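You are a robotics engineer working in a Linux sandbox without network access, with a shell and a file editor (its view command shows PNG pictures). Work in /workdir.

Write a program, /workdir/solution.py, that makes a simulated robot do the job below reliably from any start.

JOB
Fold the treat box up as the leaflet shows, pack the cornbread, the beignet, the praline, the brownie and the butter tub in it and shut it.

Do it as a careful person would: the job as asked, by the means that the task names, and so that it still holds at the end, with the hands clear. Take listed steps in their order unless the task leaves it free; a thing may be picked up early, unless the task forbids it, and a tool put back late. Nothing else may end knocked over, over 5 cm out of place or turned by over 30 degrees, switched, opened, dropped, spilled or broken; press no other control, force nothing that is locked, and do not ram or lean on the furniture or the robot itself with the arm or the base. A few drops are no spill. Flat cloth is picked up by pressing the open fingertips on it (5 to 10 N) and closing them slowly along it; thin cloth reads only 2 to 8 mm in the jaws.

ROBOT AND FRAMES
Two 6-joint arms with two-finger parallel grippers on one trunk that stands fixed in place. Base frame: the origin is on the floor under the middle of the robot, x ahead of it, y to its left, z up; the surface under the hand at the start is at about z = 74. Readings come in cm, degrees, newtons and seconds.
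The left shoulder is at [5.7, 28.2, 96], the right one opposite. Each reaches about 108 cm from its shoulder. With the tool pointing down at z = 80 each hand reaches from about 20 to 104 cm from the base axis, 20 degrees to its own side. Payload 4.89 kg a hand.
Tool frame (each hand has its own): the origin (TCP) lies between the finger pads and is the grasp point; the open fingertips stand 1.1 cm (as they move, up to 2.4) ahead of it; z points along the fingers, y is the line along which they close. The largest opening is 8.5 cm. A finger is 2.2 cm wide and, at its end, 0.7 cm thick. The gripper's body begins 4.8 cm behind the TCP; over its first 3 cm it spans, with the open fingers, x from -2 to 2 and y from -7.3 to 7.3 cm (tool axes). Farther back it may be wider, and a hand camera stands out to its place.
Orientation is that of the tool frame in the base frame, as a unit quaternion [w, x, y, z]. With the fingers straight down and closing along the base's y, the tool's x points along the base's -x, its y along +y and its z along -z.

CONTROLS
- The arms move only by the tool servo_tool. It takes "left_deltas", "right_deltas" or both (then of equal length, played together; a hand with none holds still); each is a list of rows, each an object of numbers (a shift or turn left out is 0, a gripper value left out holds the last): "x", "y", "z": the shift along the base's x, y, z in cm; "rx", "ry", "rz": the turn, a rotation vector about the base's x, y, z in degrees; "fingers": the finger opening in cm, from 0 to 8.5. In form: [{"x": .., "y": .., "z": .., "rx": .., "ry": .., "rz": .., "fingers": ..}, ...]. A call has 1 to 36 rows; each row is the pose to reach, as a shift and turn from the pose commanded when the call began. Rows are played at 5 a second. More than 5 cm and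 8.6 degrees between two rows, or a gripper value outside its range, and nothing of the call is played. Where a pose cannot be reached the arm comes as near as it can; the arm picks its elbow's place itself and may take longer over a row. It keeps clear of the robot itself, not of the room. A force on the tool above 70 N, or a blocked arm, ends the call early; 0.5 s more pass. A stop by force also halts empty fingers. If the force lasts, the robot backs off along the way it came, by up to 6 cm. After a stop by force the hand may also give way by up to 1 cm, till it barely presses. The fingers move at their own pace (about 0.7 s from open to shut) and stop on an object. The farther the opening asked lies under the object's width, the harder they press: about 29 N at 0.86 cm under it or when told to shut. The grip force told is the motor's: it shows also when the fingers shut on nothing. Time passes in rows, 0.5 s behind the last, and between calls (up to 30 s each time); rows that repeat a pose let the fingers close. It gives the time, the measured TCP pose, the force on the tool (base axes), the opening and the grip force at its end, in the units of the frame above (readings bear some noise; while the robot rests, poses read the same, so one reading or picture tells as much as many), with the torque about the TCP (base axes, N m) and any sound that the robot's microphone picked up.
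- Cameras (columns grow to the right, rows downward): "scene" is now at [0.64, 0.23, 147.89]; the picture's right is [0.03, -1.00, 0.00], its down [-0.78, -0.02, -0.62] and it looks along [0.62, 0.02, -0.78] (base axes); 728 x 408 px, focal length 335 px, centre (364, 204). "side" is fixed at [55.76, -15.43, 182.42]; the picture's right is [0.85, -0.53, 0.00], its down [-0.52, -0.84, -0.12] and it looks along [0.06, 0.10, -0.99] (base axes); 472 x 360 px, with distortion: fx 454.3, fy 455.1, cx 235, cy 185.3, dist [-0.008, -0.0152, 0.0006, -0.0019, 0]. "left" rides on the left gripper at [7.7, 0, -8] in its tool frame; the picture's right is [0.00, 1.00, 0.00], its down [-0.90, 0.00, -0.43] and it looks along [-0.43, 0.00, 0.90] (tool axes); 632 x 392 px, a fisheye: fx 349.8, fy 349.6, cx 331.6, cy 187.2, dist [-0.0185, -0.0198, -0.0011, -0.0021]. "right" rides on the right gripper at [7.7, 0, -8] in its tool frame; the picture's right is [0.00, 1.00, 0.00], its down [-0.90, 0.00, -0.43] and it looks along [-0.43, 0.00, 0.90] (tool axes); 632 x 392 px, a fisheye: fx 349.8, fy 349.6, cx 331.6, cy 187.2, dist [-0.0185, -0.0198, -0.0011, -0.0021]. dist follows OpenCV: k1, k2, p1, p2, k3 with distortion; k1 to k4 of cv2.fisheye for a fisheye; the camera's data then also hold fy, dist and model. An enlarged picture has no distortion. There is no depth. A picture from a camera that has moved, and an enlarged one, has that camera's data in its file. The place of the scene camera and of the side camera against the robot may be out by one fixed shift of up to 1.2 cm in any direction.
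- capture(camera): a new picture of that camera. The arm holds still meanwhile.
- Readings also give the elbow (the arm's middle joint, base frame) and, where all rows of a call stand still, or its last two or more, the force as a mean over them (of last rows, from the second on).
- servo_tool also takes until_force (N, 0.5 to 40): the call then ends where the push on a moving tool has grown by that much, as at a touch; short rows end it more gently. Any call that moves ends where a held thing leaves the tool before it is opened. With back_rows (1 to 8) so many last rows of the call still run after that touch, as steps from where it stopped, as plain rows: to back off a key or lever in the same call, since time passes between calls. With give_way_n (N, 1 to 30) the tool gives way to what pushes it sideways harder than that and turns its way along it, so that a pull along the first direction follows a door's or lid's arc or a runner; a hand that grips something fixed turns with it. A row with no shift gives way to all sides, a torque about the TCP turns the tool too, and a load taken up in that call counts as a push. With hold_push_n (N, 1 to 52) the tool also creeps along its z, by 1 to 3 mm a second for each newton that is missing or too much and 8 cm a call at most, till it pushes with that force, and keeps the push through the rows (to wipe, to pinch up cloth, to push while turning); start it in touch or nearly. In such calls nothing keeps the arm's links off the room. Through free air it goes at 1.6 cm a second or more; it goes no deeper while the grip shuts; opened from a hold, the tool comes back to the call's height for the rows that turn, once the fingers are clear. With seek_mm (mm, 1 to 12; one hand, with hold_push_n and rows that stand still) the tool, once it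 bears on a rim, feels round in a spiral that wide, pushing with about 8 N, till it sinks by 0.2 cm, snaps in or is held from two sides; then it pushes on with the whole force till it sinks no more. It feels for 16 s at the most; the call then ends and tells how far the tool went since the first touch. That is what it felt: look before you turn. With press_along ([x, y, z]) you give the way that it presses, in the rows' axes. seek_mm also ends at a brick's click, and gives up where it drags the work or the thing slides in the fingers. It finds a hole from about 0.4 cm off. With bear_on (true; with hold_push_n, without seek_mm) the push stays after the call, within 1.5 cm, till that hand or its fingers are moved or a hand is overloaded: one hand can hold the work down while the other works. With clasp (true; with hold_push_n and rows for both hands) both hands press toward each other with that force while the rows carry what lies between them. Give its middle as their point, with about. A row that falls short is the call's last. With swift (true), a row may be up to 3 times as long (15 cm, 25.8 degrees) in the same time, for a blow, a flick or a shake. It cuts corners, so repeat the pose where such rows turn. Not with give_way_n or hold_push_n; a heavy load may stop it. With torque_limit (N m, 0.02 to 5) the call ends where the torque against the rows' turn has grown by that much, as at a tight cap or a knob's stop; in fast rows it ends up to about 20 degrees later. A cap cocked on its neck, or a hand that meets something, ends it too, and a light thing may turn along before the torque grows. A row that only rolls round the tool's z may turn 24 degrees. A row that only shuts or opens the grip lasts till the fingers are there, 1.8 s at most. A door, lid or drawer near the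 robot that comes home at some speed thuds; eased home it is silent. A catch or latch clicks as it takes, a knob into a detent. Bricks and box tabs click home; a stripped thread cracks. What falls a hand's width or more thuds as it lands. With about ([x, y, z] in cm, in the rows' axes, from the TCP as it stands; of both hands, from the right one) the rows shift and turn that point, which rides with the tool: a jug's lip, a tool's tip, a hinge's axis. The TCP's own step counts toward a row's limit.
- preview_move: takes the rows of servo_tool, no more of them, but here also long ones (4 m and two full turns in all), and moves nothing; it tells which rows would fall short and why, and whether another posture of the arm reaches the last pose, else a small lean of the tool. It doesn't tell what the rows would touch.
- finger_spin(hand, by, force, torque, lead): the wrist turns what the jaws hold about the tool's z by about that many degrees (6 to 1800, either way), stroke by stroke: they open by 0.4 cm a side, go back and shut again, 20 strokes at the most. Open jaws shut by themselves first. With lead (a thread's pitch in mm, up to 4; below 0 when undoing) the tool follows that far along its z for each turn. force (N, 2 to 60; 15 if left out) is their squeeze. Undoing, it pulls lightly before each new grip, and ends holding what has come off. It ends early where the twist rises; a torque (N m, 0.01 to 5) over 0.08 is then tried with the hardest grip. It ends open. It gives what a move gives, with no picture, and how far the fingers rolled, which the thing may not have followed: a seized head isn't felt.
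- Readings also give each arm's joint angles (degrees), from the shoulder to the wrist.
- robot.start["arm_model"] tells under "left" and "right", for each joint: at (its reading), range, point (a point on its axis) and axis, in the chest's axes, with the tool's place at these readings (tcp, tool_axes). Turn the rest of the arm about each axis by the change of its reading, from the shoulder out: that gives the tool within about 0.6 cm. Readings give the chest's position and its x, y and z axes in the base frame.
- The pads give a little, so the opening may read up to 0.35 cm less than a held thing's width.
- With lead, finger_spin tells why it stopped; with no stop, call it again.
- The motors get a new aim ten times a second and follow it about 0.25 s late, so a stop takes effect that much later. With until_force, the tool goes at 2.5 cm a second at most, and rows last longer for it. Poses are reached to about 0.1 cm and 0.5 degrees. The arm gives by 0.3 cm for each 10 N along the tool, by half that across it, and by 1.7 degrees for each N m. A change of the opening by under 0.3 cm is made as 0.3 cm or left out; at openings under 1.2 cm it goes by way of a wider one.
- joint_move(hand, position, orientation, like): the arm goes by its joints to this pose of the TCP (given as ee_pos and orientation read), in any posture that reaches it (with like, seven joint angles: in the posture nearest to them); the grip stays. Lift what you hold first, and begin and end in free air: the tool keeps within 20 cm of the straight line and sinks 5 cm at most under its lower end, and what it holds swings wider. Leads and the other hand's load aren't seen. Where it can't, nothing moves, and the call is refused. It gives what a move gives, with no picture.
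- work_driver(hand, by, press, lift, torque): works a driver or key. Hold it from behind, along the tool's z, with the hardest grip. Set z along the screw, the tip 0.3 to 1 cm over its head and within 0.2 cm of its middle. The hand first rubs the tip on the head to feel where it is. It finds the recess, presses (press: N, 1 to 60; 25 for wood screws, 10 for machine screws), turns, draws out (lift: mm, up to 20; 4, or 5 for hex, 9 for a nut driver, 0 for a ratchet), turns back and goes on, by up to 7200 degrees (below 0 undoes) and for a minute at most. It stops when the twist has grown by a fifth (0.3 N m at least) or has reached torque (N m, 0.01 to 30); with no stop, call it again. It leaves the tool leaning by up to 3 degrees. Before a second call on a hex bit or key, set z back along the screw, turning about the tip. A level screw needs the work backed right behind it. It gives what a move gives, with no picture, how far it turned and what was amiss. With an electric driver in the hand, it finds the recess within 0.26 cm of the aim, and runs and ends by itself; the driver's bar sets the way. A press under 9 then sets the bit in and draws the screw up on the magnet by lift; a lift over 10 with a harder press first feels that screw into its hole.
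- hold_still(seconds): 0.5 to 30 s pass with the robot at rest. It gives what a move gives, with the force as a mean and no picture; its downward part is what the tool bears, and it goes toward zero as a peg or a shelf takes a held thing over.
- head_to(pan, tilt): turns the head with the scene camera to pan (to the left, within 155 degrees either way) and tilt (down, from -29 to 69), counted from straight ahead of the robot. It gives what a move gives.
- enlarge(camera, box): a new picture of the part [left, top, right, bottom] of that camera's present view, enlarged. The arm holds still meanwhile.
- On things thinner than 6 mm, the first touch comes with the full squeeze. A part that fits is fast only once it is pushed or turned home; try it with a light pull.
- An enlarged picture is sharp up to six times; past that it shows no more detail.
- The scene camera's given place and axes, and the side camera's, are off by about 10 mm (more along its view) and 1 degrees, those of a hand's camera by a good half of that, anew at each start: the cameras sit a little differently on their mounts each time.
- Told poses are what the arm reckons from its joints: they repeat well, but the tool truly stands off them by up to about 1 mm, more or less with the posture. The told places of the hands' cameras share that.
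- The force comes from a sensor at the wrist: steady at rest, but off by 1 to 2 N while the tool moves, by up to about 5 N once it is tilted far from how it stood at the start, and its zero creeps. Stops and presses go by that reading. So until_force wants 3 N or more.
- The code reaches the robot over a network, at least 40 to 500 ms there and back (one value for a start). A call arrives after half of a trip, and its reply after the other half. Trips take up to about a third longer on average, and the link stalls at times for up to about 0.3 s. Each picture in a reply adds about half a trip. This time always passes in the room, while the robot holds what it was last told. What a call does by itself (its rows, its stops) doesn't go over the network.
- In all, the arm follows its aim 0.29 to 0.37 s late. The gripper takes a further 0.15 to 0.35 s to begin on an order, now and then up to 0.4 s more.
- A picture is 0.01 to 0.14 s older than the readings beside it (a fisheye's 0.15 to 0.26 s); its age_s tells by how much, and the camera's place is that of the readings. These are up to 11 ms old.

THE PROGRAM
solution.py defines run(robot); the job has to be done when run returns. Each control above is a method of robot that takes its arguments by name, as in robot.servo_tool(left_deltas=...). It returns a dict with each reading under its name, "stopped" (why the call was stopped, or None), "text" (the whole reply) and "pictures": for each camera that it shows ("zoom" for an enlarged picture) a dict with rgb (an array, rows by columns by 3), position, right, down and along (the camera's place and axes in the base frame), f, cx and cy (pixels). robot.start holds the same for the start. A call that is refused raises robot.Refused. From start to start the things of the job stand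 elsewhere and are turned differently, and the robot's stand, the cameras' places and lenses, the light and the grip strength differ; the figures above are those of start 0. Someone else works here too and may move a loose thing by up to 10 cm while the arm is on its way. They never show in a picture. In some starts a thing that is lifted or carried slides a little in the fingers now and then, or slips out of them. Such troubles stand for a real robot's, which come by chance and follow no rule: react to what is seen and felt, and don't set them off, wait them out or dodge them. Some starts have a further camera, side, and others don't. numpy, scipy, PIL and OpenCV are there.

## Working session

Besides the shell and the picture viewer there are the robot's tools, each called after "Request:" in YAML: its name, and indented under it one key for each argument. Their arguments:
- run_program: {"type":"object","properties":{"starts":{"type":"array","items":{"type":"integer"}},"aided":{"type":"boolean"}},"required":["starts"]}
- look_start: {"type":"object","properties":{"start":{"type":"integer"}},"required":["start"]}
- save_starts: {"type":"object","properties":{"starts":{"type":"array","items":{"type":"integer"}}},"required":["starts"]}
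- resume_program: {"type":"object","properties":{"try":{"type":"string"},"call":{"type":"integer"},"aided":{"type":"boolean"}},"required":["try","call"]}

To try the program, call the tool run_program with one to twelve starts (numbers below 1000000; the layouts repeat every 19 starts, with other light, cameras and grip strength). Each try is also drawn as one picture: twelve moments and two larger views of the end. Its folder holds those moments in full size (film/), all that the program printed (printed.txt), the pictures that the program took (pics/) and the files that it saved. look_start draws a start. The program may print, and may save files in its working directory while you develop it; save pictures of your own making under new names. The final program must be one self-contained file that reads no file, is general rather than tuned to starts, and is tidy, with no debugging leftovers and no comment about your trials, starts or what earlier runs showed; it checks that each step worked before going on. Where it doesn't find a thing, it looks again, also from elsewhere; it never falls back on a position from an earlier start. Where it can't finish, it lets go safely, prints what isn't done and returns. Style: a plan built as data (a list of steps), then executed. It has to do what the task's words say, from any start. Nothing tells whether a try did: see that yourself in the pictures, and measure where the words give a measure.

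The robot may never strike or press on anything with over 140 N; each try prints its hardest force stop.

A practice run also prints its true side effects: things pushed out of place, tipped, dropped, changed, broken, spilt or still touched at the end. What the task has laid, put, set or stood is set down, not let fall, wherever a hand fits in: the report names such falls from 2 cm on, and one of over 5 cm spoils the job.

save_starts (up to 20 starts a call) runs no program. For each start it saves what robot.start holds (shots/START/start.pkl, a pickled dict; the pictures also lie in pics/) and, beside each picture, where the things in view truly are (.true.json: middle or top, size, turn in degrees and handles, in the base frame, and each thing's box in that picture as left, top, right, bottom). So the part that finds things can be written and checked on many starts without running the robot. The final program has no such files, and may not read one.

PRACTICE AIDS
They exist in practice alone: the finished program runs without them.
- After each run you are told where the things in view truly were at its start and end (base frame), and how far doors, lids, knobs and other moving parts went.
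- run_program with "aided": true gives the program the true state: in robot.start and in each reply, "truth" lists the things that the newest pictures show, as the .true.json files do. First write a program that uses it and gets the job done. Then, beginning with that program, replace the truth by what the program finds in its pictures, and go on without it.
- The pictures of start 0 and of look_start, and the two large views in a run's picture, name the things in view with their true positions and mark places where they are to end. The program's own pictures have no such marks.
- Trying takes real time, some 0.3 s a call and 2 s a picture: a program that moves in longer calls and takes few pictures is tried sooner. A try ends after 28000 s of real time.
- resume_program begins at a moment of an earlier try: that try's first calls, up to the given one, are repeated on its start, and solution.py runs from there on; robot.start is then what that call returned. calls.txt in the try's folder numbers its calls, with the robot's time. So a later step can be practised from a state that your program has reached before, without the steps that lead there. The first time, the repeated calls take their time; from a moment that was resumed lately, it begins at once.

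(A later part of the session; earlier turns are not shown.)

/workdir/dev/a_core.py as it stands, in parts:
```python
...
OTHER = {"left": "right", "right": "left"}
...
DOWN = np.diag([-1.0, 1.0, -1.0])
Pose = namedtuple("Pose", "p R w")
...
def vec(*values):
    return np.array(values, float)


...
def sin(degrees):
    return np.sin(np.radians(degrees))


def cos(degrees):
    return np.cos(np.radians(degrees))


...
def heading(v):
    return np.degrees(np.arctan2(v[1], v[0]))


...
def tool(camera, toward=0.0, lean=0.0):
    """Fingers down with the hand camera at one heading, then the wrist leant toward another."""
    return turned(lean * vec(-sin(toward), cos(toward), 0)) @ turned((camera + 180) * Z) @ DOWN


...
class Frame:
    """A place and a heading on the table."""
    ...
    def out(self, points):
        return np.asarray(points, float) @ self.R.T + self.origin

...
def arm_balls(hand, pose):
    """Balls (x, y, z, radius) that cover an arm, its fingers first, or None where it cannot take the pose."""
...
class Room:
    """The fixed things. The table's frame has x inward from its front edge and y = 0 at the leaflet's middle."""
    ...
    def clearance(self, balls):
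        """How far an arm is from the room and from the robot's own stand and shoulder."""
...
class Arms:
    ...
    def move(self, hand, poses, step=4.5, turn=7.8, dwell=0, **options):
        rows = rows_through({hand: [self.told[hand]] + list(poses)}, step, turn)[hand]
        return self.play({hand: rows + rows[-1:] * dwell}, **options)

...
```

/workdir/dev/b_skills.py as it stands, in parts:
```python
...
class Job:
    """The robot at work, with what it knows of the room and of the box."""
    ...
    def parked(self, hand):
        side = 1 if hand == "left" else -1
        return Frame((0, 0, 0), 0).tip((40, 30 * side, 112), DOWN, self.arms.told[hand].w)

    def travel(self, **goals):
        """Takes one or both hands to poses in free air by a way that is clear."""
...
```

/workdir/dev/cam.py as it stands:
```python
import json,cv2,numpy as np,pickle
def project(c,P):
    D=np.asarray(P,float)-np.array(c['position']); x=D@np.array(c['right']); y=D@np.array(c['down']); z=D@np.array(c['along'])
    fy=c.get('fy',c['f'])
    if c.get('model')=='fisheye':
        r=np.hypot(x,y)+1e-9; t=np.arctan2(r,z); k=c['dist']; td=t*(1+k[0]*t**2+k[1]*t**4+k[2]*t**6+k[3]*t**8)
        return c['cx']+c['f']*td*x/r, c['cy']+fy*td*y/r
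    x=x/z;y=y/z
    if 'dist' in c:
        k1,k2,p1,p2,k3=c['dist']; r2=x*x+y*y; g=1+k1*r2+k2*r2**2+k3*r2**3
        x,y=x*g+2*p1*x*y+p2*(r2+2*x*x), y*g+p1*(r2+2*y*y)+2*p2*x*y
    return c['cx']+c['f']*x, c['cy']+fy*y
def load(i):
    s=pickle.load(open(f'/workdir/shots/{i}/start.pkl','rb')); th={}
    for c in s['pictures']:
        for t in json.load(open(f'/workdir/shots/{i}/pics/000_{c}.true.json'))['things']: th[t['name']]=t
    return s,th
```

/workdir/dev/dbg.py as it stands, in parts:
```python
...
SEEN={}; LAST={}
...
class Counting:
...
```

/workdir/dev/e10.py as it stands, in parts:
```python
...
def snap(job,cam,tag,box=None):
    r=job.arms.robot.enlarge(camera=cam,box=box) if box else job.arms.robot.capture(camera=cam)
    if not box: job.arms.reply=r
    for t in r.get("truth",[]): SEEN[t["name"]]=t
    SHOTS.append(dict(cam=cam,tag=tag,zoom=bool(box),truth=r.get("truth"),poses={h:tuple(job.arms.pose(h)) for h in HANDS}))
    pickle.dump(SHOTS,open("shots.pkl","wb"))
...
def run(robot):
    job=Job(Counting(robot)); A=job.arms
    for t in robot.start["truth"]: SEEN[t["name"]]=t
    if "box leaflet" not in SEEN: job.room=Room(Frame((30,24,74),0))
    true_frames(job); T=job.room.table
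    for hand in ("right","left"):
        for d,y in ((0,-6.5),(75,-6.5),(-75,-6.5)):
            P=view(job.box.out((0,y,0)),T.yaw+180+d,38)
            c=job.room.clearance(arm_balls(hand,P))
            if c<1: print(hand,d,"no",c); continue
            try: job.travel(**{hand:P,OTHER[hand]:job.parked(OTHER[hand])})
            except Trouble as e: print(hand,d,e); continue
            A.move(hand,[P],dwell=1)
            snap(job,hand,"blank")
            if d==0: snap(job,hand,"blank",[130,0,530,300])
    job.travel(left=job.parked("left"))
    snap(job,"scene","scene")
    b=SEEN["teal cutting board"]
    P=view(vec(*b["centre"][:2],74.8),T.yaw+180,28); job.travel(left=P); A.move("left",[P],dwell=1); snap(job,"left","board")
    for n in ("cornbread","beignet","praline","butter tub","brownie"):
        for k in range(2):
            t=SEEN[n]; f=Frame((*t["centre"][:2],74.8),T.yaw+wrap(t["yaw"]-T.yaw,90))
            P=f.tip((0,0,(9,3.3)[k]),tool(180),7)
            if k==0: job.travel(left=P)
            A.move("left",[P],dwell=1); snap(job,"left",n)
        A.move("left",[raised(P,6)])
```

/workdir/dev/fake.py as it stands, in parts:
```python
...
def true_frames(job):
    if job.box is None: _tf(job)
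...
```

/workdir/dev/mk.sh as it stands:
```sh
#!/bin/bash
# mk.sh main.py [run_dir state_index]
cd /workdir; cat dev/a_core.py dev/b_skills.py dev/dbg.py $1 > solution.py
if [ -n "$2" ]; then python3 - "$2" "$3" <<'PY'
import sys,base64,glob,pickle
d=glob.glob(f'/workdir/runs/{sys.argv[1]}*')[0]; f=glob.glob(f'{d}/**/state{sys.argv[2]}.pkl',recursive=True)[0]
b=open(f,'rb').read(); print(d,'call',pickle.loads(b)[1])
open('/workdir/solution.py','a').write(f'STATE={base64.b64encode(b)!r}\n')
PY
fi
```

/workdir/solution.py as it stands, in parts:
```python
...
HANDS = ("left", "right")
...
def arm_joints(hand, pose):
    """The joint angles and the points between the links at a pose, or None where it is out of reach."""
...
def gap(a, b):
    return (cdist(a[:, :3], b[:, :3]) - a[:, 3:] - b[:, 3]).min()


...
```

Request:
run_program:
  starts: [0,2,5,8,12,14,3,15]
  aided: true

```text
start 0: the program crashed; ended at 6 s after 3 calls; force stops 0; side effects: none; picture: runs/046_start0/film.png
truly, at the start (base frame, cm): treat box middle [77.2, -12.7, 74.1], turned -167.0 degrees; cornbread middle [38.9, 13.5, 75.9], turned -42.0 degrees; treat box inside top [77.3, -12.8, 74.2], turned -167.0 degrees; beignet middle [50.0, 1.9, 76.0], turned -43.0 degrees; praline middle [47.6, 16.3, 75.7], turned -26.0 degrees; brownie middle [44.4, 7.7, 75.8], turned -52.0 degrees; butter tub middle [53.1, 10.5, 75.9], turned -46.0 degrees; box leaflet middle [58.8, 30.4, 87.3], turned -45.0 degrees; treat box right side middle [66.2, -15.3, 74.1], turned to -0.0 degrees (shut 90.0, open 0.0); treat box right front ear middle [63.9, -5.4, 74.1], turned to -0.0 degrees (shut 90.0, open 0.0); treat box right back ear middle [68.6, -25.1, 74.1], turned to 0.0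 degrees (shut 90.0, open 0.0); teal cutting board middle [47.3, 10.5, 74.4], turned -46.0 degrees; treat box front wall middle [74.9, -2.8, 74.1], turned to -0.0 degrees (shut 90.0, open 0.0); treat box back wall middle [79.6, -22.6, 74.1], turned to -0.0 degrees (shut 90.0, open 0.0); treat box right lid wing middle [71.9, -34.9, 74.1], turned to 0.0 degrees (shut 90.0, open 0.0); treat box wall top middle [74.2, 0.1, 74.1], turned to -0.0 degrees (shut 90.0, open 0.0)
truly, at the end (base frame, cm): treat box middle [77.2, -12.7, 74.1], turned -167.0 degrees; cornbread middle [38.9, 13.5, 75.9], turned -42.0 degrees; treat box inside top [77.3, -12.8, 74.2], turned -167.0 degrees; beignet middle [50.0, 1.9, 76.0], turned -43.0 degrees; praline middle [47.6, 16.3, 75.7], turned -26.0 degrees; brownie middle [44.4, 7.7, 75.8], turned -52.0 degrees; butter tub middle [53.1, 10.5, 75.9], turned -46.0 degrees; treat box back wall middle [79.6, -22.6, 74.1], turned to -0.0 degrees (shut 90.0, open 0.0); treat box right side middle [66.2, -15.3, 74.1], turned to -0.0 degrees (shut 90.0, open 0.0); treat box front wall middle [74.9, -2.8, 74.1], turned to -0.0 degrees (shut 90.0, open 0.0); treat box right back ear middle [68.6, -25.1, 74.1], turned to 0.0 degrees (shut 90.0, open 0.0); treat box left side middle [88.2, -10.1, 74.1], turned to -0.0 degrees (shut 90.0, open 0.0); treat box wall top middle [74.2, 0.1, 74.1], turned to -0.0 degrees (shut 90.0, open 0.0); treat box right front ear middle [63.9, -5.4, 74.1], turned to -0.0 degrees (shut 90.0, open 0.0); treat box left back ear middle [90.6, -19.9, 74.1], turned to 0.0 degrees (shut 90.0, open 0.0); treat box left front ear middle [85.9, -0.2, 74.1], turned to -0.0 degrees (shut 90.0, open 0.0)
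truly, parts that move: treat box right side turns from 90 (shut) to 0 (open) degrees: -0 at the start, -0 to -0 on the way, -0 at the end; treat box right front ear turns from 90 (shut) to 0 (open) degrees: -0 at the start, -0 to -0 on the way, -0 at the end; treat box right back ear turns from 90 (shut) to 0 (open) degrees: 0 at the start, 0 to 0 on the way, 0 at the end; treat box front wall turns from 90 (shut) to 0 (open) degrees: -0 at the start, -0 to -0 on the way, -0 at the end; treat box back wall turns from 90 (shut) to 0 (open) degrees: -0 at the start, -0 to -0 on the way, -0 at the end; treat box right lid wing turns from 90 (shut) to 0 (open) degrees: 0 at the start, 0 to 0 on the way, 0 at the end; treat box wall top turns from 90 (shut) to 0 (open) degrees: -0 at the start, -0 to -0 on the way, -0 at the end; treat box left side turns from 90 (shut) to 0 (open) degrees: -0 at the start, -0 to -0 on the way, -0 at the end
right 0 no -20.0
Traceback (most recent call last):
  File "solution.py", line 880, in run
    snap(job,hand,"blank")
    ~~~~^^^^^^^^^^^^^^^^^^
  File "solution.py", line 862, in snap
    SHOTS.append(dict(cam=cam,tag=tag,zoom=bool(box),truth=r.get("truth"),poses={h:tuple(job.arms.pose(h)) for h in HANDS}))
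                                                                                         ~~~~~~~~~~~~~^^^
  File "solution.py", line 296, in pose
    w, x, y, z = self.reply[hand + "_orientation"]
                 ~~~~~~~~~~^^^^^^^^^^^^^^^^^^^^^^^
KeyError: 'left_orientation'

start 2: the program crashed; ended at 4 s after 3 calls; force stops 0; side effects: none; picture: runs/046_start2/film.png
truly, at the start (base frame, cm): treat box middle [31.5, -30.3, 74.1], turned -177.0 degrees; cornbread middle [26.6, 13.5, 75.9], turned -84.0 degrees; treat box inside top [31.5, -30.4, 74.2], turned -177.0 degrees; beignet middle [27.1, -2.5, 76.0], turned -85.0 degrees; praline middle [34.9, 9.7, 75.7], turned -68.0 degrees; brownie middle [26.9, 5.5, 75.8], turned -94.0 degrees; butter tub middle [35.2, 1.7, 75.9], turned -88.0 degrees; box leaflet middle [51.9, 10.5, 87.3], turned -90.0 degrees; teal cutting board middle [30.9, 5.6, 74.4], turned -88.0 degrees; treat box left back ear middle [43.3, -39.7, 74.1], turned to 0.0 degrees (shut 90.0, open 0.0); treat box left lid wing middle [43.0, -50.0, 74.1], turned to 0.0 degrees (shut 90.0, open 0.0); treat box left side middle [42.8, -29.6, 74.1], turned to -0.0 degrees (shut 90.0, open 0.0); treat box back wall middle [32.1, -40.5, 74.1], turned to -0.0 degrees (shut 90.0, open 0.0); treat box lid middle [32.7, -50.2, 74.1], turned to 0.0 degrees (shut 90.0, open 0.0); treat box left front ear middle [42.1, -19.5, 74.1], turned to -0.0 degrees (shut 90.0, open 0.0); door lever middle [67.2, 56.1, 102.1], turned to -0.0 degrees (shut 0.0, open 40.0)
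truly, at the end (base frame, cm): treat box middle [31.5, -30.3, 74.1], turned -177.0 degrees; cornbread middle [26.6, 13.5, 75.9], turned -84.0 degrees; treat box inside top [31.5, -30.4, 74.2], turned -177.0 degrees; beignet middle [27.1, -2.5, 76.0], turned -85.0 degrees; praline middle [34.9, 9.7, 75.7], turned -68.0 degrees; brownie middle [26.9, 5.5, 75.8], turned -94.0 degrees; butter tub middle [35.2, 1.7, 75.9], turned -88.0 degrees; treat box back wall middle [32.1, -40.5, 74.1], turned to -0.0 degrees (shut 90.0, open 0.0); treat box left back ear middle [43.3, -39.7, 74.1], turned to 0.0 degrees (shut 90.0, open 0.0); treat box left side middle [42.8, -29.6, 74.1], turned to -0.0 degrees (shut 90.0, open 0.0); treat box lid middle [32.7, -50.2, 74.1], turned to 0.0 degrees (shut 90.0, open 0.0); treat box left lid wing middle [43.0, -50.0, 74.1], turned to 0.0 degrees (shut 90.0, open 0.0); treat box right back ear middle [20.8, -41.1, 74.1], turned to 0.0 degrees (shut 90.0, open 0.0); treat box front wall middle [30.9, -20.1, 74.1], turned to -0.0 degrees (shut 90.0, open 0.0); treat box left front ear middle [42.1, -19.5, 74.1], turned to -0.0 degrees (shut 90.0, open 0.0); treat box right side middle [20.2, -31.0, 74.1], turned to -0.0 degrees (shut 90.0, open 0.0)
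truly, parts that move: treat box left back ear turns from 90 (shut) to 0 (open) degrees: 0 at the start, 0 to 0 on the way, 0 at the end; treat box left lid wing turns from 90 (shut) to 0 (open) degrees: 0 at the start, 0 to 0 on the way, 0 at the end; treat box left side turns from 90 (shut) to 0 (open) degrees: -0 at the start, -0 to -0 on the way, -0 at the end; treat box back wall turns from 90 (shut) to 0 (open) degrees: -0 at the start, -0 to -0 on the way, -0 at the end; treat box lid turns from 90 (shut) to 0 (open) degrees: 0 at the start, 0 to 0 on the way, 0 at the end; treat box left front ear turns from 90 (shut) to 0 (open) degrees: -0 at the start, -0 to -0 on the way, -0 at the end; door lever turns from 0 (shut) to 40 (open) degrees: -0 at the start, -0 to -0 on the way, -0 at the end; treat box right back ear turns from 90 (shut) to 0 (open) degrees: 0 at the start, 0 to 0 on the way, 0 at the end
Traceback (most recent call last):
  File "solution.py", line 880, in run
    snap(job,hand,"blank")
    ~~~~^^^^^^^^^^^^^^^^^^
  File "solution.py", line 862, in snap
    SHOTS.append(dict(cam=cam,tag=tag,zoom=bool(box),truth=r.get("truth"),poses={h:tuple(job.arms.pose(h)) for h in HANDS}))
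                                                                                         ~~~~~~~~~~~~~^^^
  File "solution.py", line 296, in pose
    w, x, y, z = self.reply[hand + "_orientation"]
                 ~~~~~~~~~~^^^^^^^^^^^^^^^^^^^^^^^
KeyError: 'left_orientation'

start 5: the program crashed; ended at 4 s after 3 calls; force stops 0; side effects: none; picture: runs/046_start5/film.png
truly, at the start (base frame, cm): treat box middle [68.9, -23.1, 74.1], turned 178.0 degrees; cornbread middle [57.0, 21.4, 75.9], turned -86.0 degrees; treat box inside top [68.9, -23.2, 74.2], turned 178.0 degrees; beignet middle [57.0, 5.4, 76.0], turned -87.0 degrees; praline middle [65.2, 17.3, 75.7], turned -70.0 degrees; brownie middle [57.0, 13.4, 75.8], turned -96.0 degrees; butter tub middle [65.2, 9.3, 75.9], turned -90.0 degrees; treat box right side middle [57.6, -22.6, 74.1], turned to -0.0 degrees (shut 90.0, open 0.0); treat box right front ear middle [58.0, -12.5, 74.1], turned to -0.0 degrees (shut 90.0, open 0.0); treat box right back ear middle [57.2, -32.7, 74.1], turned to 0.0 degrees (shut 90.0, open 0.0); treat box front wall middle [69.3, -12.9, 74.1], turned to -0.0 degrees (shut 90.0, open 0.0); box leaflet middle [81.9, 20.5, 87.3], turned -90.0 degrees; treat box wall top middle [69.4, -10.0, 74.1], turned to -0.0 degrees (shut 90.0, open 0.0); treat box inner wall middle [69.5, -7.1, 74.1], turned to -0.0 degrees (shut 90.0, open 0.0); treat box back wall middle [68.5, -33.3, 74.1], turned to -0.0 degrees (shut 90.0, open 0.0); teal cutting board middle [61.0, 13.4, 74.4], turned -90.0 degrees
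truly, at the end (base frame, cm): treat box middle [68.9, -23.1, 74.1], turned 178.0 degrees; cornbread middle [57.0, 21.4, 75.9], turned -86.0 degrees; treat box inside top [68.9, -23.2, 74.2], turned 178.0 degrees; beignet middle [57.0, 5.4, 76.0], turned -87.0 degrees; praline middle [65.2, 17.3, 75.7], turned -70.0 degrees; brownie middle [57.0, 13.4, 75.8], turned -96.0 degrees; butter tub middle [65.2, 9.3, 75.9], turned -90.0 degrees; treat box back wall middle [68.5, -33.3, 74.1], turned to -0.0 degrees (shut 90.0, open 0.0); treat box left back ear middle [79.7, -33.6, 74.1], turned to 0.0 degrees (shut 90.0, open 0.0); treat box left side middle [80.2, -23.5, 74.1], turned to -0.0 degrees (shut 90.0, open 0.0); treat box lid middle [68.1, -43.0, 74.1], turned to 0.0 degrees (shut 90.0, open 0.0); treat box left lid wing middle [78.4, -43.8, 74.1], turned to 0.0 degrees (shut 90.0, open 0.0); treat box right back ear middle [57.2, -32.7, 74.1], turned to 0.0 degrees (shut 90.0, open 0.0); treat box front wall middle [69.3, -12.9, 74.1], turned to -0.0 degrees (shut 90.0, open 0.0); treat box left front ear middle [80.5, -13.4, 74.1], turned to -0.0 degrees (shut 90.0, open 0.0); treat box right side middle [57.6, -22.6, 74.1], turned to -0.0 degrees (shut 90.0, open 0.0)
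truly, parts that move: treat box right side turns from 90 (shut) to 0 (open) degrees: -0 at the start, -0 to -0 on the way, -0 at the end; treat box right front ear turns from 90 (shut) to 0 (open) degrees: -0 at the start, -0 to -0 on the way, -0 at the end; treat box right back ear turns from 90 (shut) to 0 (open) degrees: 0 at the start, 0 to 0 on the way, 0 at the end; treat box front wall turns from 90 (shut) to 0 (open) degrees: -0 at the start, -0 to -0 on the way, -0 at the end; treat box wall top turns from 90 (shut) to 0 (open) degrees: -0 at the start, -0 to -0 on the way, -0 at the end; treat box inner wall turns from 90 (shut) to 0 (open) degrees: -0 at the start, -0 to -0 on the way, -0 at the end; treat box back wall turns from 90 (shut) to 0 (open) degrees: -0 at the start, -0 to -0 on the way, -0 at the end; treat box left back ear turns from 90 (shut) to 0 (open) degrees: 0 at the start, 0 to 0 on the way, 0 at the end
Traceback (most recent call last):
  File "solution.py", line 880, in run
    snap(job,hand,"blank")
    ~~~~^^^^^^^^^^^^^^^^^^
  File "solution.py", line 862, in snap
    SHOTS.append(dict(cam=cam,tag=tag,zoom=bool(box),truth=r.get("truth"),poses={h:tuple(job.arms.pose(h)) for h in HANDS}))
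                                                                                         ~~~~~~~~~~~~~^^^
  File "solution.py", line 296, in pose
    w, x, y, z = self.reply[hand + "_orientation"]
                 ~~~~~~~~~~^^^^^^^^^^^^^^^^^^^^^^^
KeyError: 'left_orientation'

start 8: the program crashed; ended at 4 s after 3 calls; force stops 0; side effects: none; picture: runs/046_start8/film.png
truly, at the start (base frame, cm): treat box middle [35.7, -15.6, 74.1], turned -165.0 degrees; cornbread middle [35.5, 17.1, 75.9], turned 97.0 degrees; treat box inside top [35.7, -15.7, 74.2], turned -165.0 degrees; beignet middle [34.7, 33.1, 76.0], turned 96.0 degrees; praline middle [27.1, 20.7, 75.7], turned 113.0 degrees; brownie middle [35.1, 25.1, 75.8], turned 87.0 degrees; butter tub middle [26.7, 28.7, 75.9], turned 93.0 degrees; door lever middle [67.2, 71.1, 102.1], turned to -0.0 degrees (shut 0.0, open 40.0); box leaflet middle [51.9, 25.5, 87.3], turned -90.0 degrees; treat box left side middle [46.6, -12.6, 74.1], turned to -0.0 degrees (shut 90.0, open 0.0); treat box left front ear middle [43.9, -2.8, 74.1], turned to -0.0 degrees (shut 90.0, open 0.0); treat box left back ear middle [49.2, -22.4, 74.1], turned to 0.0 degrees (shut 90.0, open 0.0); treat box front wall middle [33.0, -5.7, 74.1], turned to -0.0 degrees (shut 90.0, open 0.0); treat box wall top middle [32.2, -2.9, 74.1], turned to -0.0 degrees (shut 90.0, open 0.0); treat box back wall middle [38.3, -25.4, 74.1], turned to -0.0 degrees (shut 90.0, open 0.0); treat box left lid wing middle [51.0, -32.5, 74.1], turned to 0.0 degrees (shut 90.0, open 0.0)
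truly, at the end (base frame, cm): treat box middle [35.7, -15.6, 74.1], turned -165.0 degrees; cornbread middle [35.5, 17.1, 75.9], turned 97.0 degrees; treat box inside top [35.7, -15.7, 74.2], turned -165.0 degrees; beignet middle [34.7, 33.1, 76.0], turned 96.0 degrees; praline middle [27.1, 20.7, 75.7], turned 113.0 degrees; brownie middle [35.1, 25.1, 75.8], turned 87.0 degrees; butter tub middle [26.7, 28.7, 75.9], turned 93.0 degrees; treat box back wall middle [38.3, -25.4, 74.1], turned to -0.0 degrees (shut 90.0, open 0.0); treat box left back ear middle [49.2, -22.4, 74.1], turned to 0.0 degrees (shut 90.0, open 0.0); treat box left side middle [46.6, -12.6, 74.1], turned to -0.0 degrees (shut 90.0, open 0.0); treat box lid middle [40.9, -34.8, 74.1], turned to 0.0 degrees (shut 90.0, open 0.0); treat box left lid wing middle [51.0, -32.5, 74.1], turned to 0.0 degrees (shut 90.0, open 0.0); treat box right back ear middle [27.4, -28.3, 74.1], turned to 0.0 degrees (shut 90.0, open 0.0); box leaflet middle [51.9, 25.5, 87.3], turned -90.0 degrees; treat box right side middle [24.7, -18.5, 74.1], turned to -0.0 degrees (shut 90.0, open 0.0); treat box front wall middle [33.0, -5.7, 74.1], turned to -0.0 degrees (shut 90.0, open 0.0)
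truly, parts that move: door lever turns from 0 (shut) to 40 (open) degrees: -0 at the start, -0 to -0 on the way, -0 at the end; treat box left side turns from 90 (shut) to 0 (open) degrees: -0 at the start, -0 to -0 on the way, -0 at the end; treat box left front ear turns from 90 (shut) to 0 (open) degrees: -0 at the start, -0 to -0 on the way, -0 at the end; treat box left back ear turns from 90 (shut) to 0 (open) degrees: 0 at the start, 0 to 0 on the way, 0 at the end; treat box front wall turns from 90 (shut) to 0 (open) degrees: -0 at the start, -0 to -0 on the way, -0 at the end; treat box wall top turns from 90 (shut) to 0 (open) degrees: -0 at the start, -0 to -0 on the way, -0 at the end; treat box back wall turns from 90 (shut) to 0 (open) degrees: -0 at the start, -0 to -0 on the way, -0 at the end; treat box left lid wing turns from 90 (shut) to 0 (open) degrees: 0 at the start, 0 to 0 on the way, 0 at the end
Traceback (most recent call last):
  File "solution.py", line 880, in run
    snap(job,hand,"blank")
    ~~~~^^^^^^^^^^^^^^^^^^
  File "solution.py", line 862, in snap
    SHOTS.append(dict(cam=cam,tag=tag,zoom=bool(box),truth=r.get("truth"),poses={h:tuple(job.arms.pose(h)) for h in HANDS}))
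                                                                                         ~~~~~~~~~~~~~^^^
  File "solution.py", line 296, in pose
    w, x, y, z = self.reply[hand + "_orientation"]
                 ~~~~~~~~~~^^^^^^^^^^^^^^^^^^^^^^^
KeyError: 'left_orientation'

start 12: the program crashed; ended at 4 s after 3 calls; force stops 0; side effects: none; picture: runs/046_start12/film.png
truly, at the start (base frame, cm): treat box middle [38.8, -23.6, 74.1], turned 176.0 degrees; cornbread middle [26.3, 21.7, 75.9], turned -84.0 degrees; treat box inside top [38.8, -23.7, 74.2], turned 176.0 degrees; beignet middle [26.9, 5.7, 76.0], turned -85.0 degrees; praline middle [34.6, 18.0, 75.7], turned -68.0 degrees; brownie middle [26.6, 13.7, 75.8], turned -94.0 degrees; butter tub middle [34.9, 10.0, 75.9], turned -88.0 degrees; treat box left side middle [50.1, -24.3, 74.1], turned to -0.0 degrees (shut 90.0, open 0.0); treat box left front ear middle [50.7, -14.1, 74.1], turned to -0.0 degrees (shut 90.0, open 0.0); box leaflet middle [51.8, 21.3, 87.3], turned -92.0 degrees; treat box left back ear middle [49.5, -34.4, 74.1], turned to 0.0 degrees (shut 90.0, open 0.0); door lever middle [67.2, 66.1, 102.1], turned to -0.0 degrees (shut 0.0, open 40.0); treat box front wall middle [39.4, -13.4, 74.1], turned to -0.0 degrees (shut 90.0, open 0.0); treat box left lid wing middle [47.9, -44.5, 74.1], turned to 0.0 degrees (shut 90.0, open 0.0); treat box wall top middle [39.6, -10.5, 74.1], turned to -0.0 degrees (shut 90.0, open 0.0); treat box back wall middle [38.2, -33.7, 74.1], turned to -0.0 degrees (shut 90.0, open 0.0)
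truly, at the end (base frame, cm): treat box middle [38.8, -23.6, 74.1], turned 176.0 degrees; cornbread middle [26.3, 21.7, 75.9], turned -84.0 degrees; treat box inside top [38.8, -23.7, 74.2], turned 176.0 degrees; beignet middle [26.9, 5.7, 76.0], turned -85.0 degrees; praline middle [34.6, 18.0, 75.7], turned -68.0 degrees; brownie middle [26.6, 13.7, 75.8], turned -94.0 degrees; butter tub middle [34.9, 10.0, 75.9], turned -88.0 degrees; treat box back wall middle [38.2, -33.7, 74.1], turned to -0.0 degrees (shut 90.0, open 0.0); treat box left back ear middle [49.5, -34.4, 74.1], turned to 0.0 degrees (shut 90.0, open 0.0); treat box left side middle [50.1, -24.3, 74.1], turned to -0.0 degrees (shut 90.0, open 0.0); treat box lid middle [37.6, -43.5, 74.1], turned to 0.0 degrees (shut 90.0, open 0.0); treat box left lid wing middle [47.9, -44.5, 74.1], turned to 0.0 degrees (shut 90.0, open 0.0); treat box right back ear middle [26.9, -33.0, 74.1], turned to 0.0 degrees (shut 90.0, open 0.0); treat box front wall middle [39.4, -13.4, 74.1], turned to -0.0 degrees (shut 90.0, open 0.0); treat box left front ear middle [50.7, -14.1, 74.1], turned to -0.0 degrees (shut 90.0, open 0.0); treat box right side middle [27.5, -22.9, 74.1], turned to -0.0 degrees (shut 90.0, open 0.0)
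truly, parts that move: treat box left side turns from 90 (shut) to 0 (open) degrees: -0 at the start, -0 to -0 on the way, -0 at the end; treat box left front ear turns from 90 (shut) to 0 (open) degrees: -0 at the start, -0 to -0 on the way, -0 at the end; treat box left back ear turns from 90 (shut) to 0 (open) degrees: 0 at the start, 0 to 0 on the way, 0 at the end; door lever turns from 0 (shut) to 40 (open) degrees: -0 at the start, -0 to -0 on the way, -0 at the end; treat box front wall turns from 90 (shut) to 0 (open) degrees: -0 at the start, -0 to -0 on the way, -0 at the end; treat box left lid wing turns from 90 (shut) to 0 (open) degrees: 0 at the start, 0 to 0 on the way, 0 at the end; treat box wall top turns from 90 (shut) to 0 (open) degrees: -0 at the start, -0 to -0 on the way, -0 at the end; treat box back wall turns from 90 (shut) to 0 (open) degrees: -0 at the start, -0 to -0 on the way, -0 at the end
Traceback (most recent call last):
  File "solution.py", line 880, in run
    snap(job,hand,"blank")
    ~~~~^^^^^^^^^^^^^^^^^^
  File "solution.py", line 862, in snap
    SHOTS.append(dict(cam=cam,tag=tag,zoom=bool(box),truth=r.get("truth"),poses={h:tuple(job.arms.pose(h)) for h in HANDS}))
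                                                                                         ~~~~~~~~~~~~~^^^
  File "solution.py", line 296, in pose
    w, x, y, z = self.reply[hand + "_orientation"]
                 ~~~~~~~~~~^^^^^^^^^^^^^^^^^^^^^^^
KeyError: 'left_orientation'

start 14: the program crashed; ended at 4 s after 3 calls; force stops 0; side effects: none; picture: runs/046_start14/film.png
truly, at the start (base frame, cm): treat box middle [40.4, -17.8, 74.1], turned 151.0 degrees; cornbread middle [32.8, 25.8, 75.9], turned -88.0 degrees; treat box inside top [40.3, -17.9, 74.2], turned 151.0 degrees; beignet middle [32.3, 9.8, 76.0], turned -89.0 degrees; praline middle [40.9, 21.5, 75.7], turned -72.0 degrees; brownie middle [32.5, 17.8, 75.8], turned -98.0 degrees; butter tub middle [40.6, 13.6, 75.9], turned -92.0 degrees; box leaflet middle [56.9, 25.5, 87.3], turned -90.0 degrees; treat box left front ear middle [55.2, -14.4, 74.1], turned to -0.0 degrees (shut 90.0, open 0.0); treat box wall top middle [46.8, -6.3, 74.1], turned to -0.0 degrees (shut 90.0, open 0.0); treat box front wall middle [45.4, -8.9, 74.1], turned to -0.0 degrees (shut 90.0, open 0.0); treat box inner wall middle [48.2, -3.8, 74.1], turned to -0.0 degrees (shut 90.0, open 0.0); treat box left side middle [50.3, -23.3, 74.1], turned to -0.0 degrees (shut 90.0, open 0.0); door lever middle [72.2, 71.1, 102.1], turned to -0.0 degrees (shut 0.0, open 40.0); treat box right front ear middle [35.5, -3.4, 74.1], turned to -0.0 degrees (shut 90.0, open 0.0); treat box left back ear middle [45.3, -32.1, 74.1], turned to 0.0 degrees (shut 90.0, open 0.0)
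truly, at the end (base frame, cm): treat box middle [40.4, -17.8, 74.1], turned 151.0 degrees; cornbread middle [32.8, 25.8, 75.9], turned -88.0 degrees; treat box inside top [40.3, -17.9, 74.2], turned 151.0 degrees; beignet middle [32.3, 9.8, 76.0], turned -89.0 degrees; praline middle [40.9, 21.5, 75.7], turned -72.0 degrees; brownie middle [32.5, 17.8, 75.8], turned -98.0 degrees; butter tub middle [40.6, 13.6, 75.9], turned -92.0 degrees; treat box left side middle [50.3, -23.3, 74.1], turned to -0.0 degrees (shut 90.0, open 0.0); treat box back wall middle [35.4, -26.7, 74.1], turned to -0.0 degrees (shut 90.0, open 0.0); treat box left back ear middle [45.3, -32.1, 74.1], turned to 0.0 degrees (shut 90.0, open 0.0); treat box front wall middle [45.4, -8.9, 74.1], turned to -0.0 degrees (shut 90.0, open 0.0); treat box left front ear middle [55.2, -14.4, 74.1], turned to -0.0 degrees (shut 90.0, open 0.0); treat box right side middle [30.5, -12.3, 74.1], turned to -0.0 degrees (shut 90.0, open 0.0); treat box lid middle [30.7, -35.2, 74.1], turned to -0.0 degrees (shut 90.0, open 0.0); treat box right back ear middle [25.6, -21.1, 74.1], turned to 0.0 degrees (shut 90.0, open 0.0); treat box left lid wing middle [39.5, -40.6, 74.1], turned to 0.0 degrees (shut 90.0, open 0.0)
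truly, parts that move: treat box left front ear turns from 90 (shut) to 0 (open) degrees: -0 at the start, -0 to -0 on the way, -0 at the end; treat box wall top turns from 90 (shut) to 0 (open) degrees: -0 at the start, -0 to -0 on the way, -0 at the end; treat box front wall turns from 90 (shut) to 0 (open) degrees: -0 at the start, -0 to -0 on the way, -0 at the end; treat box inner wall turns from 90 (shut) to 0 (open) degrees: -0 at the start, -0 to -0 on the way, -0 at the end; treat box left side turns from 90 (shut) to 0 (open) degrees: -0 at the start, -0 to -0 on the way, -0 at the end; door lever turns from 0 (shut) to 40 (open) degrees: -0 at the start, -0 to -0 on the way, -0 at the end; treat box right front ear turns from 90 (shut) to 0 (open) degrees: -0 at the start, -0 to -0 on the way, -0 at the end; treat box left back ear turns from 90 (shut) to 0 (open) degrees: 0 at the start, 0 to 0 on the way, 0 at the end
Traceback (most recent call last):
  File "solution.py", line 880, in run
    snap(job,hand,"blank")
    ~~~~^^^^^^^^^^^^^^^^^^
  File "solution.py", line 862, in snap
    SHOTS.append(dict(cam=cam,tag=tag,zoom=bool(box),truth=r.get("truth"),poses={h:tuple(job.arms.pose(h)) for h in HANDS}))
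                                                                                         ~~~~~~~~~~~~~^^^
  File "solution.py", line 296, in pose
    w, x, y, z = self.reply[hand + "_orientation"]
                 ~~~~~~~~~~^^^^^^^^^^^^^^^^^^^^^^^
KeyError: 'left_orientation'

start 3: the program crashed; ended at 5 s after 3 calls; force stops 0; side effects: none; picture: runs/046_start3/film.png
truly, at the start (base frame, cm): treat box middle [39.3, -21.7, 74.1], turned 175.0 degrees; cornbread middle [27.9, 25.5, 75.9], turned -90.0 degrees; treat box inside top [39.3, -21.8, 74.2], turned 175.0 degrees; beignet middle [26.6, 9.5, 76.0], turned -91.0 degrees; praline middle [35.7, 20.9, 75.7], turned -74.0 degrees; brownie middle [27.3, 17.5, 75.8], turned -100.0 degrees; butter tub middle [35.1, 12.9, 75.9], turned -94.0 degrees; box leaflet middle [51.9, 20.5, 87.3], turned -90.0 degrees; door lever middle [67.2, 66.1, 102.1], turned to -0.0 degrees (shut 0.0, open 40.0); treat box left side middle [50.6, -22.8, 74.1], turned to -0.0 degrees (shut 90.0, open 0.0); treat box left front ear middle [51.5, -12.7, 74.1], turned to -0.0 degrees (shut 90.0, open 0.0); treat box left back ear middle [49.6, -32.9, 74.1], turned to 0.0 degrees (shut 90.0, open 0.0); teal cutting board middle [31.3, 17.2, 74.4], turned -94.0 degrees; treat box front wall middle [40.3, -11.6, 74.1], turned to -0.0 degrees (shut 90.0, open 0.0); treat box wall top middle [40.6, -8.7, 74.1], turned to -0.0 degrees (shut 90.0, open 0.0); treat box left lid wing middle [47.7, -42.9, 74.1], turned to 0.0 degrees (shut 90.0, open 0.0)
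truly, at the end (base frame, cm): treat box middle [39.3, -21.7, 74.1], turned 175.0 degrees; cornbread middle [27.9, 25.5, 75.9], turned -90.0 degrees; treat box inside top [39.3, -21.8, 74.2], turned 175.0 degrees; beignet middle [26.6, 9.5, 76.0], turned -91.0 degrees; praline middle [35.7, 20.9, 75.7], turned -74.0 degrees; brownie middle [27.3, 17.5, 75.8], turned -100.0 degrees; butter tub middle [35.1, 12.9, 75.9], turned -94.0 degrees; treat box back wall middle [38.4, -31.8, 74.1], turned to -0.0 degrees (shut 90.0, open 0.0); treat box left back ear middle [49.6, -32.9, 74.1], turned to 0.0 degrees (shut 90.0, open 0.0); treat box left side middle [50.6, -22.8, 74.1], turned to -0.0 degrees (shut 90.0, open 0.0); treat box lid middle [37.4, -41.6, 74.1], turned to 0.0 degrees (shut 90.0, open 0.0); treat box left lid wing middle [47.7, -42.9, 74.1], turned to 0.0 degrees (shut 90.0, open 0.0); treat box front wall middle [40.3, -11.6, 74.1], turned to -0.0 degrees (shut 90.0, open 0.0); treat box right back ear middle [27.2, -30.7, 74.1], turned to 0.0 degrees (shut 90.0, open 0.0); treat box left front ear middle [51.5, -12.7, 74.1], turned to -0.0 degrees (shut 90.0, open 0.0); treat box right side middle [28.1, -20.6, 74.1], turned to -0.0 degrees (shut 90.0, open 0.0)
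truly, parts that move: door lever turns from 0 (shut) to 40 (open) degrees: -0 at the start, -0 to -0 on the way, -0 at the end; treat box left side turns from 90 (shut) to 0 (open) degrees: -0 at the start, -0 to -0 on the way, -0 at the end; treat box left front ear turns from 90 (shut) to 0 (open) degrees: -0 at the start, -0 to -0 on the way, -0 at the end; treat box left back ear turns from 90 (shut) to 0 (open) degrees: 0 at the start, 0 to 0 on the way, 0 at the end; treat box front wall turns from 90 (shut) to 0 (open) degrees: -0 at the start, -0 to -0 on the way, -0 at the end; treat box wall top turns from 90 (shut) to 0 (open) degrees: -0 at the start, -0 to -0 on the way, -0 at the end; treat box left lid wing turns from 90 (shut) to 0 (open) degrees: 0 at the start, 0 to 0 on the way, 0 at the end; treat box back wall turns from 90 (shut) to 0 (open) degrees: -0 at the start, -0 to -0 on the way, -0 at the end
Traceback (most recent call last):
  File "solution.py", line 880, in run
    snap(job,hand,"blank")
    ~~~~^^^^^^^^^^^^^^^^^^
  File "solution.py", line 862, in snap
    SHOTS.append(dict(cam=cam,tag=tag,zoom=bool(box),truth=r.get("truth"),poses={h:tuple(job.arms.pose(h)) for h in HANDS}))
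                                                                                         ~~~~~~~~~~~~~^^^
  File "solution.py", line 296, in pose
    w, x, y, z = self.reply[hand + "_orientation"]
                 ~~~~~~~~~~^^^^^^^^^^^^^^^^^^^^^^^
KeyError: 'left_orientation'

start 15: the program crashed; ended at 4 s after 3 calls; force stops 0; side effects: none; picture: runs/046_start15/film.png
truly, at the start (base frame, cm): treat box middle [40.6, -24.0, 74.1], turned -153.0 degrees; cornbread middle [28.3, 22.5, 75.9], turned -86.0 degrees; treat box inside top [40.6, -24.1, 74.2], turned -153.0 degrees; beignet middle [28.3, 6.5, 76.0], turned -87.0 degrees; praline middle [36.5, 18.5, 75.7], turned -70.0 degrees; brownie middle [28.3, 14.5, 75.8], turned -96.0 degrees; butter tub middle [36.5, 10.5, 75.9], turned -90.0 degrees; box leaflet middle [51.9, 20.5, 87.3], turned -90.0 degrees; treat box left side middle [50.6, -18.8, 74.1], turned to -0.0 degrees (shut 90.0, open 0.0); treat box left back ear middle [55.2, -27.8, 74.1], turned to 0.0 degrees (shut 90.0, open 0.0); treat box left front ear middle [46.0, -9.8, 74.1], turned to -0.0 degrees (shut 90.0, open 0.0); teal cutting board middle [32.3, 14.5, 74.4], turned -90.0 degrees; treat box left lid wing middle [59.1, -37.3, 74.1], turned to 0.0 degrees (shut 90.0, open 0.0); treat box back wall middle [45.2, -33.0, 74.1], turned to -0.0 degrees (shut 90.0, open 0.0); treat box front wall middle [35.9, -14.9, 74.1], turned to -0.0 degrees (shut 90.0, open 0.0); treat box lid middle [49.7, -41.7, 74.1], turned to 0.0 degrees (shut 90.0, open 0.0)
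truly, at the end (base frame, cm): treat box middle [40.6, -24.0, 74.1], turned -153.0 degrees; cornbread middle [28.3, 22.5, 75.9], turned -86.0 degrees; treat box inside top [40.6, -24.1, 74.2], turned -153.0 degrees; beignet middle [28.3, 6.5, 76.0], turned -87.0 degrees; praline middle [36.5, 18.5, 75.7], turned -70.0 degrees; brownie middle [28.3, 14.5, 75.8], turned -96.0 degrees; butter tub middle [36.5, 10.5, 75.9], turned -90.0 degrees; treat box back wall middle [45.2, -33.0, 74.1], turned to -0.0 degrees (shut 90.0, open 0.0); treat box left back ear middle [55.2, -27.8, 74.1], turned to 0.0 degrees (shut 90.0, open 0.0); treat box left side middle [50.6, -18.8, 74.1], turned to -0.0 degrees (shut 90.0, open 0.0); treat box lid middle [49.7, -41.7, 74.1], turned to 0.0 degrees (shut 90.0, open 0.0); treat box left lid wing middle [59.1, -37.3, 74.1], turned to 0.0 degrees (shut 90.0, open 0.0); treat box right back ear middle [35.2, -38.1, 74.1], turned to 0.0 degrees (shut 90.0, open 0.0); treat box right side middle [30.5, -29.1, 74.1], turned to -0.0 degrees (shut 90.0, open 0.0); treat box right lid wing middle [40.7, -46.8, 74.1], turned to 0.0 degrees (shut 90.0, open 0.0); box leaflet middle [51.9, 20.5, 87.3], turned -90.0 degrees
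truly, parts that move: treat box left side turns from 90 (shut) to 0 (open) degrees: -0 at the start, -0 to -0 on the way, -0 at the end; treat box left back ear turns from 90 (shut) to 0 (open) degrees: 0 at the start, 0 to 0 on the way, 0 at the end; treat box left front ear turns from 90 (shut) to 0 (open) degrees: -0 at the start, -0 to -0 on the way, -0 at the end; treat box left lid wing turns from 90 (shut) to 0 (open) degrees: 0 at the start, 0 to 0 on the way, 0 at the end; treat box back wall turns from 90 (shut) to 0 (open) degrees: -0 at the start, -0 to -0 on the way, -0 at the end; treat box front wall turns from 90 (shut) to 0 (open) degrees: -0 at the start, -0 to -0 on the way, -0 at the end; treat box lid turns from 90 (shut) to 0 (open) degrees: 0 at the start, 0 to 0 on the way, 0 at the end; treat box right back ear turns from 90 (shut) to 0 (open) degrees: 0 at the start, 0 to 0 on the way, 0 at the end
Traceback (most recent call last):
  File "solution.py", line 880, in run
    snap(job,hand,"blank")
    ~~~~^^^^^^^^^^^^^^^^^^
  File "solution.py", line 862, in snap
    SHOTS.append(dict(cam=cam,tag=tag,zoom=bool(box),truth=r.get("truth"),poses={h:tuple(job.arms.pose(h)) for h in HANDS}))
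                                                                                         ~~~~~~~~~~~~~^^^
  File "solution.py", line 296, in pose
    w, x, y, z = self.reply[hand + "_orientation"]
                 ~~~~~~~~~~^^^^^^^^^^^^^^^^^^^^^^^
KeyError: 'left_orientation'
```

```bash
cd /workdir; sed -i '/if not box: job.arms.reply=r/d' dev/e10.py; sed -i 's/for d,y in ((0,-6.5),(75,-6.5),(-75,-6.5)):/for d,y in ((0,-6.5),(75,-6.5),(-75,-6.5),(160,-6.5)):/' dev/e10.py; dev/mk.sh dev/e10.py; OMP_NUM_THREADS=1 python3 dev/fake.py "[0,2,5,8,12,14]"
```

```text
right 0 no -20.0
left 0 no -20.0
left -75 no -20.0
left 160 no -20.0
cpu 2.6
right 160 no -20.0
left 0 no -20.0
left 75 no clear way for the arms
left -75 no -20.0
cpu 6.7
left 0 no -20.0
left 75 no -20.0
left -75 no -20.0
cpu 3.5
left -75 no clear way for the armsTraceback (most recent call last):
  File "/workdir/dev/fake.py", line 36, in <module>
    t=time.time(); SEEN.clear(); run(Fake(i)); print('cpu',round(time.time()-t,1))
                                 ~~~^^^^^^^^^
  File "<string>", line 883, in run
KeyError: 'teal cutting board'
```

```bash
cd /workdir; cat > /tmp/v1.py <<'E'
import sys,pickle; sys.path.insert(0,'dev')
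exec(open('dev/a_core.py').read())
L=pickle.load(open('dev/layouts.pkl','rb'))
def view(point,camera,dist,slant):
    R=tool(camera,camera,slant-15)
    return Pose(point+dist*(cos(slant)*Z+sin(slant)*vec(cos(camera),sin(camera),0))-R@vec(7.7,0,-8),R,8.5)
for i in range(19):
    T=Frame(*L[i]['table']); B=Frame(*L[i]['box']); room=Room(T); out=''
    for hand,y in (("right",-3),("left",9)):
        p=B.out((0,y,0)); back=heading(vec(6,42 if hand=="left" else -42,0)-p)
        for d in (-75,0,75):
            for slant,dist in product((0,15,30,40),(36,30,25)):
                c=room.clearance(arm_balls(hand,view(p,back+d,dist,slant)))
                if c>2.5: out+=f" {slant:2d}/{dist}"; break
            else: out+=" -----"
        out+=" |"
    print(i,out)
E
OMP_NUM_THREADS=1 python3 /tmp/v1.py
```

```text
0   0/36  0/30  0/36 |  0/36 15/36  0/36 |
1   0/36  0/36  0/36 |  0/36  0/36  0/36 |
2   0/36  0/36  0/36 |  0/36  0/36  0/36 |
3   0/36  0/36  0/36 |  0/36  0/36  0/36 |
4   0/36  0/36  0/36 |  0/36  0/36  0/36 |
5   0/36  0/36  0/36 |  0/30 15/36  0/30 |
6   0/36  0/36  0/36 |  0/36  0/36  0/36 |
7   0/36  0/36  0/36 |  0/36  0/36  0/36 |
8   0/36  0/36  0/36 |  0/36  0/36  0/36 |
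9   0/36  0/36  0/36 |  0/36  0/36  0/36 |
10   0/36  0/36  0/36 |  0/36  0/36  0/36 |
11   0/36  0/36  0/36 |  0/36  0/36  0/36 |
12   0/36  0/36  0/36 |  0/36  0/36  0/36 |
13   0/36  0/36  0/36 |  0/36  0/36  0/36 |
14   0/36  0/36  0/36 |  0/36  0/36  0/36 |
15   0/36  0/36  0/36 |  0/36  0/36  0/36 |
16   0/36  0/36  0/36 |  0/36  0/36  0/36 |
17   0/36  0/36  0/36 |  0/36  0/36  0/36 |
18   0/36  0/36  0/36 |  0/36  0/36  0/36 |
```

```bash
cd /workdir; python3 - <<'E'
s=open('dev/e10.py').read()
a=s.index("def view("); b=s.index("    job.travel(left=job.parked(\"left\"))")
s=s[:a]+'''def view(point,camera,dist,slant=0):
    R=tool(camera,camera,slant-15)
    return Pose(point+dist*(cos(slant)*Z+sin(slant)*vec(cos(camera),sin(camera),0))-R@vec(7.7,0,-8),R,8.5)
def run(robot):
    job=Job(Counting(robot)); A=job.arms
    for t in robot.start["truth"]: SEEN[t["name"]]=t
    true_frames(job); T=job.room.table
    for hand,y in (("right",-3),("left",9)):
        p=job.box.out((0,y,0)); back=heading(vec(6,42 if hand=="left" else -42,0)-p)
        for d in (0,-75,75):
            for slant,dist in product((0,15,30,40),(36,30,25)):
                P=view(p,back+d,dist,slant)
                if job.room.clearance(arm_balls(hand,P))>2.5: break
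            try: job.travel(**{hand:P,OTHER[hand]:job.parked(OTHER[hand])})
            except Trouble as e: print(hand,d,e); continue
            A.move(hand,[P],dwell=1)
            snap(job,hand,"blank")
            if d==0: snap(job,hand,"blank",[130,0,530,300])
'''+s[b:]
s=s.replace('b=SEEN["teal cutting board"]','b={"centre":np.mean([SEEN[n]["centre"] for n in ("cornbread","beignet","praline","butter tub")],0)}')
open('dev/e10.py','w').write(s)
E
dev/mk.sh dev/e10.py; OMP_NUM_THREADS=1 python3 dev/fake.py "[0,2,5,8,12,14]"
```

```text
cpu 3.4
left 0 no clear way for the arms
cpu 6.8
cpu 3.4
cpu 3.4
cpu 3.5
cpu 3.5
```

```bash
cd /workdir; cat > /tmp/t1.py <<'E'
import sys,pickle; sys.path.insert(0,'dev')
exec(open('solution.py').read())
L=pickle.load(open('dev/layouts.pkl','rb')); i=2
T=Frame(*L[i]['table']); B=Frame(*L[i]['box']); room=Room(T)
class R: start={f'{h}_{k}':v for h in HANDS for k,v in(('orientation',[0,0,1,0]),('ee_pos',[50,0,100]),('grip_width',8))}
job=Job(R); job.room=room; job.box=B
p=B.out((0,-3,0)); back=heading(vec(6,-42,0)-p); a=view(p,back+75,36)
p=B.out((0,9,0)); back=heading(vec(6,42,0)-p); b=view(p,back,36)
print(a.p,b.p,arm_joints("right",a)[0],arm_joints("left",b)[0])
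print(gap(arm_balls("left",b),arm_balls("right",job.parked("right"))))
E
OMP_NUM_THREADS=1 python3 /tmp/t1.py
```

```text
[ 31.31 -27.94 100.28] [ 33.   -26.3  100.28] [ 14.56 -26.08 130.87 101.91 104.73 -78.81] [58.75 44.35 45.9  75.45 92.49 -9.35]
-4.671115384228136
```

```bash
cd /workdir; python3 - <<'E'
s=open('dev/e10.py').read()
s=s.replace("def run(robot):",'''def park(job,hand,other):
    side=1 if hand=="left" else -1; ob=arm_balls(OTHER[hand],other)
    for x,y in ((42,32),(42,46),(36,60),(28,36)):
        P=Pose(vec(x,y*side,108),DOWN,8.5); b=arm_balls(hand,P)
        if job.room.clearance(b)>2.5 and gap(b,ob)>5: return P
    return job.parked(hand)
def run(robot):''').replace("OTHER[hand]:job.parked(OTHER[hand])})","OTHER[hand]:park(job,OTHER[hand],P)})").replace('job.travel(left=job.parked("left"))','job.travel(left=job.parked("left"),right=Pose(vec(42,-55,108),DOWN,8.5))')
open('dev/e10.py','w').write(s)
E
dev/mk.sh dev/e10.py; OMP_NUM_THREADS=1 python3 dev/fake.py "[0,2,5,8,12,14]"
```

```text
cpu 3.7
cpu 3.8
cpu 3.7
cpu 3.7
cpu 3.8
cpu 3.8
```

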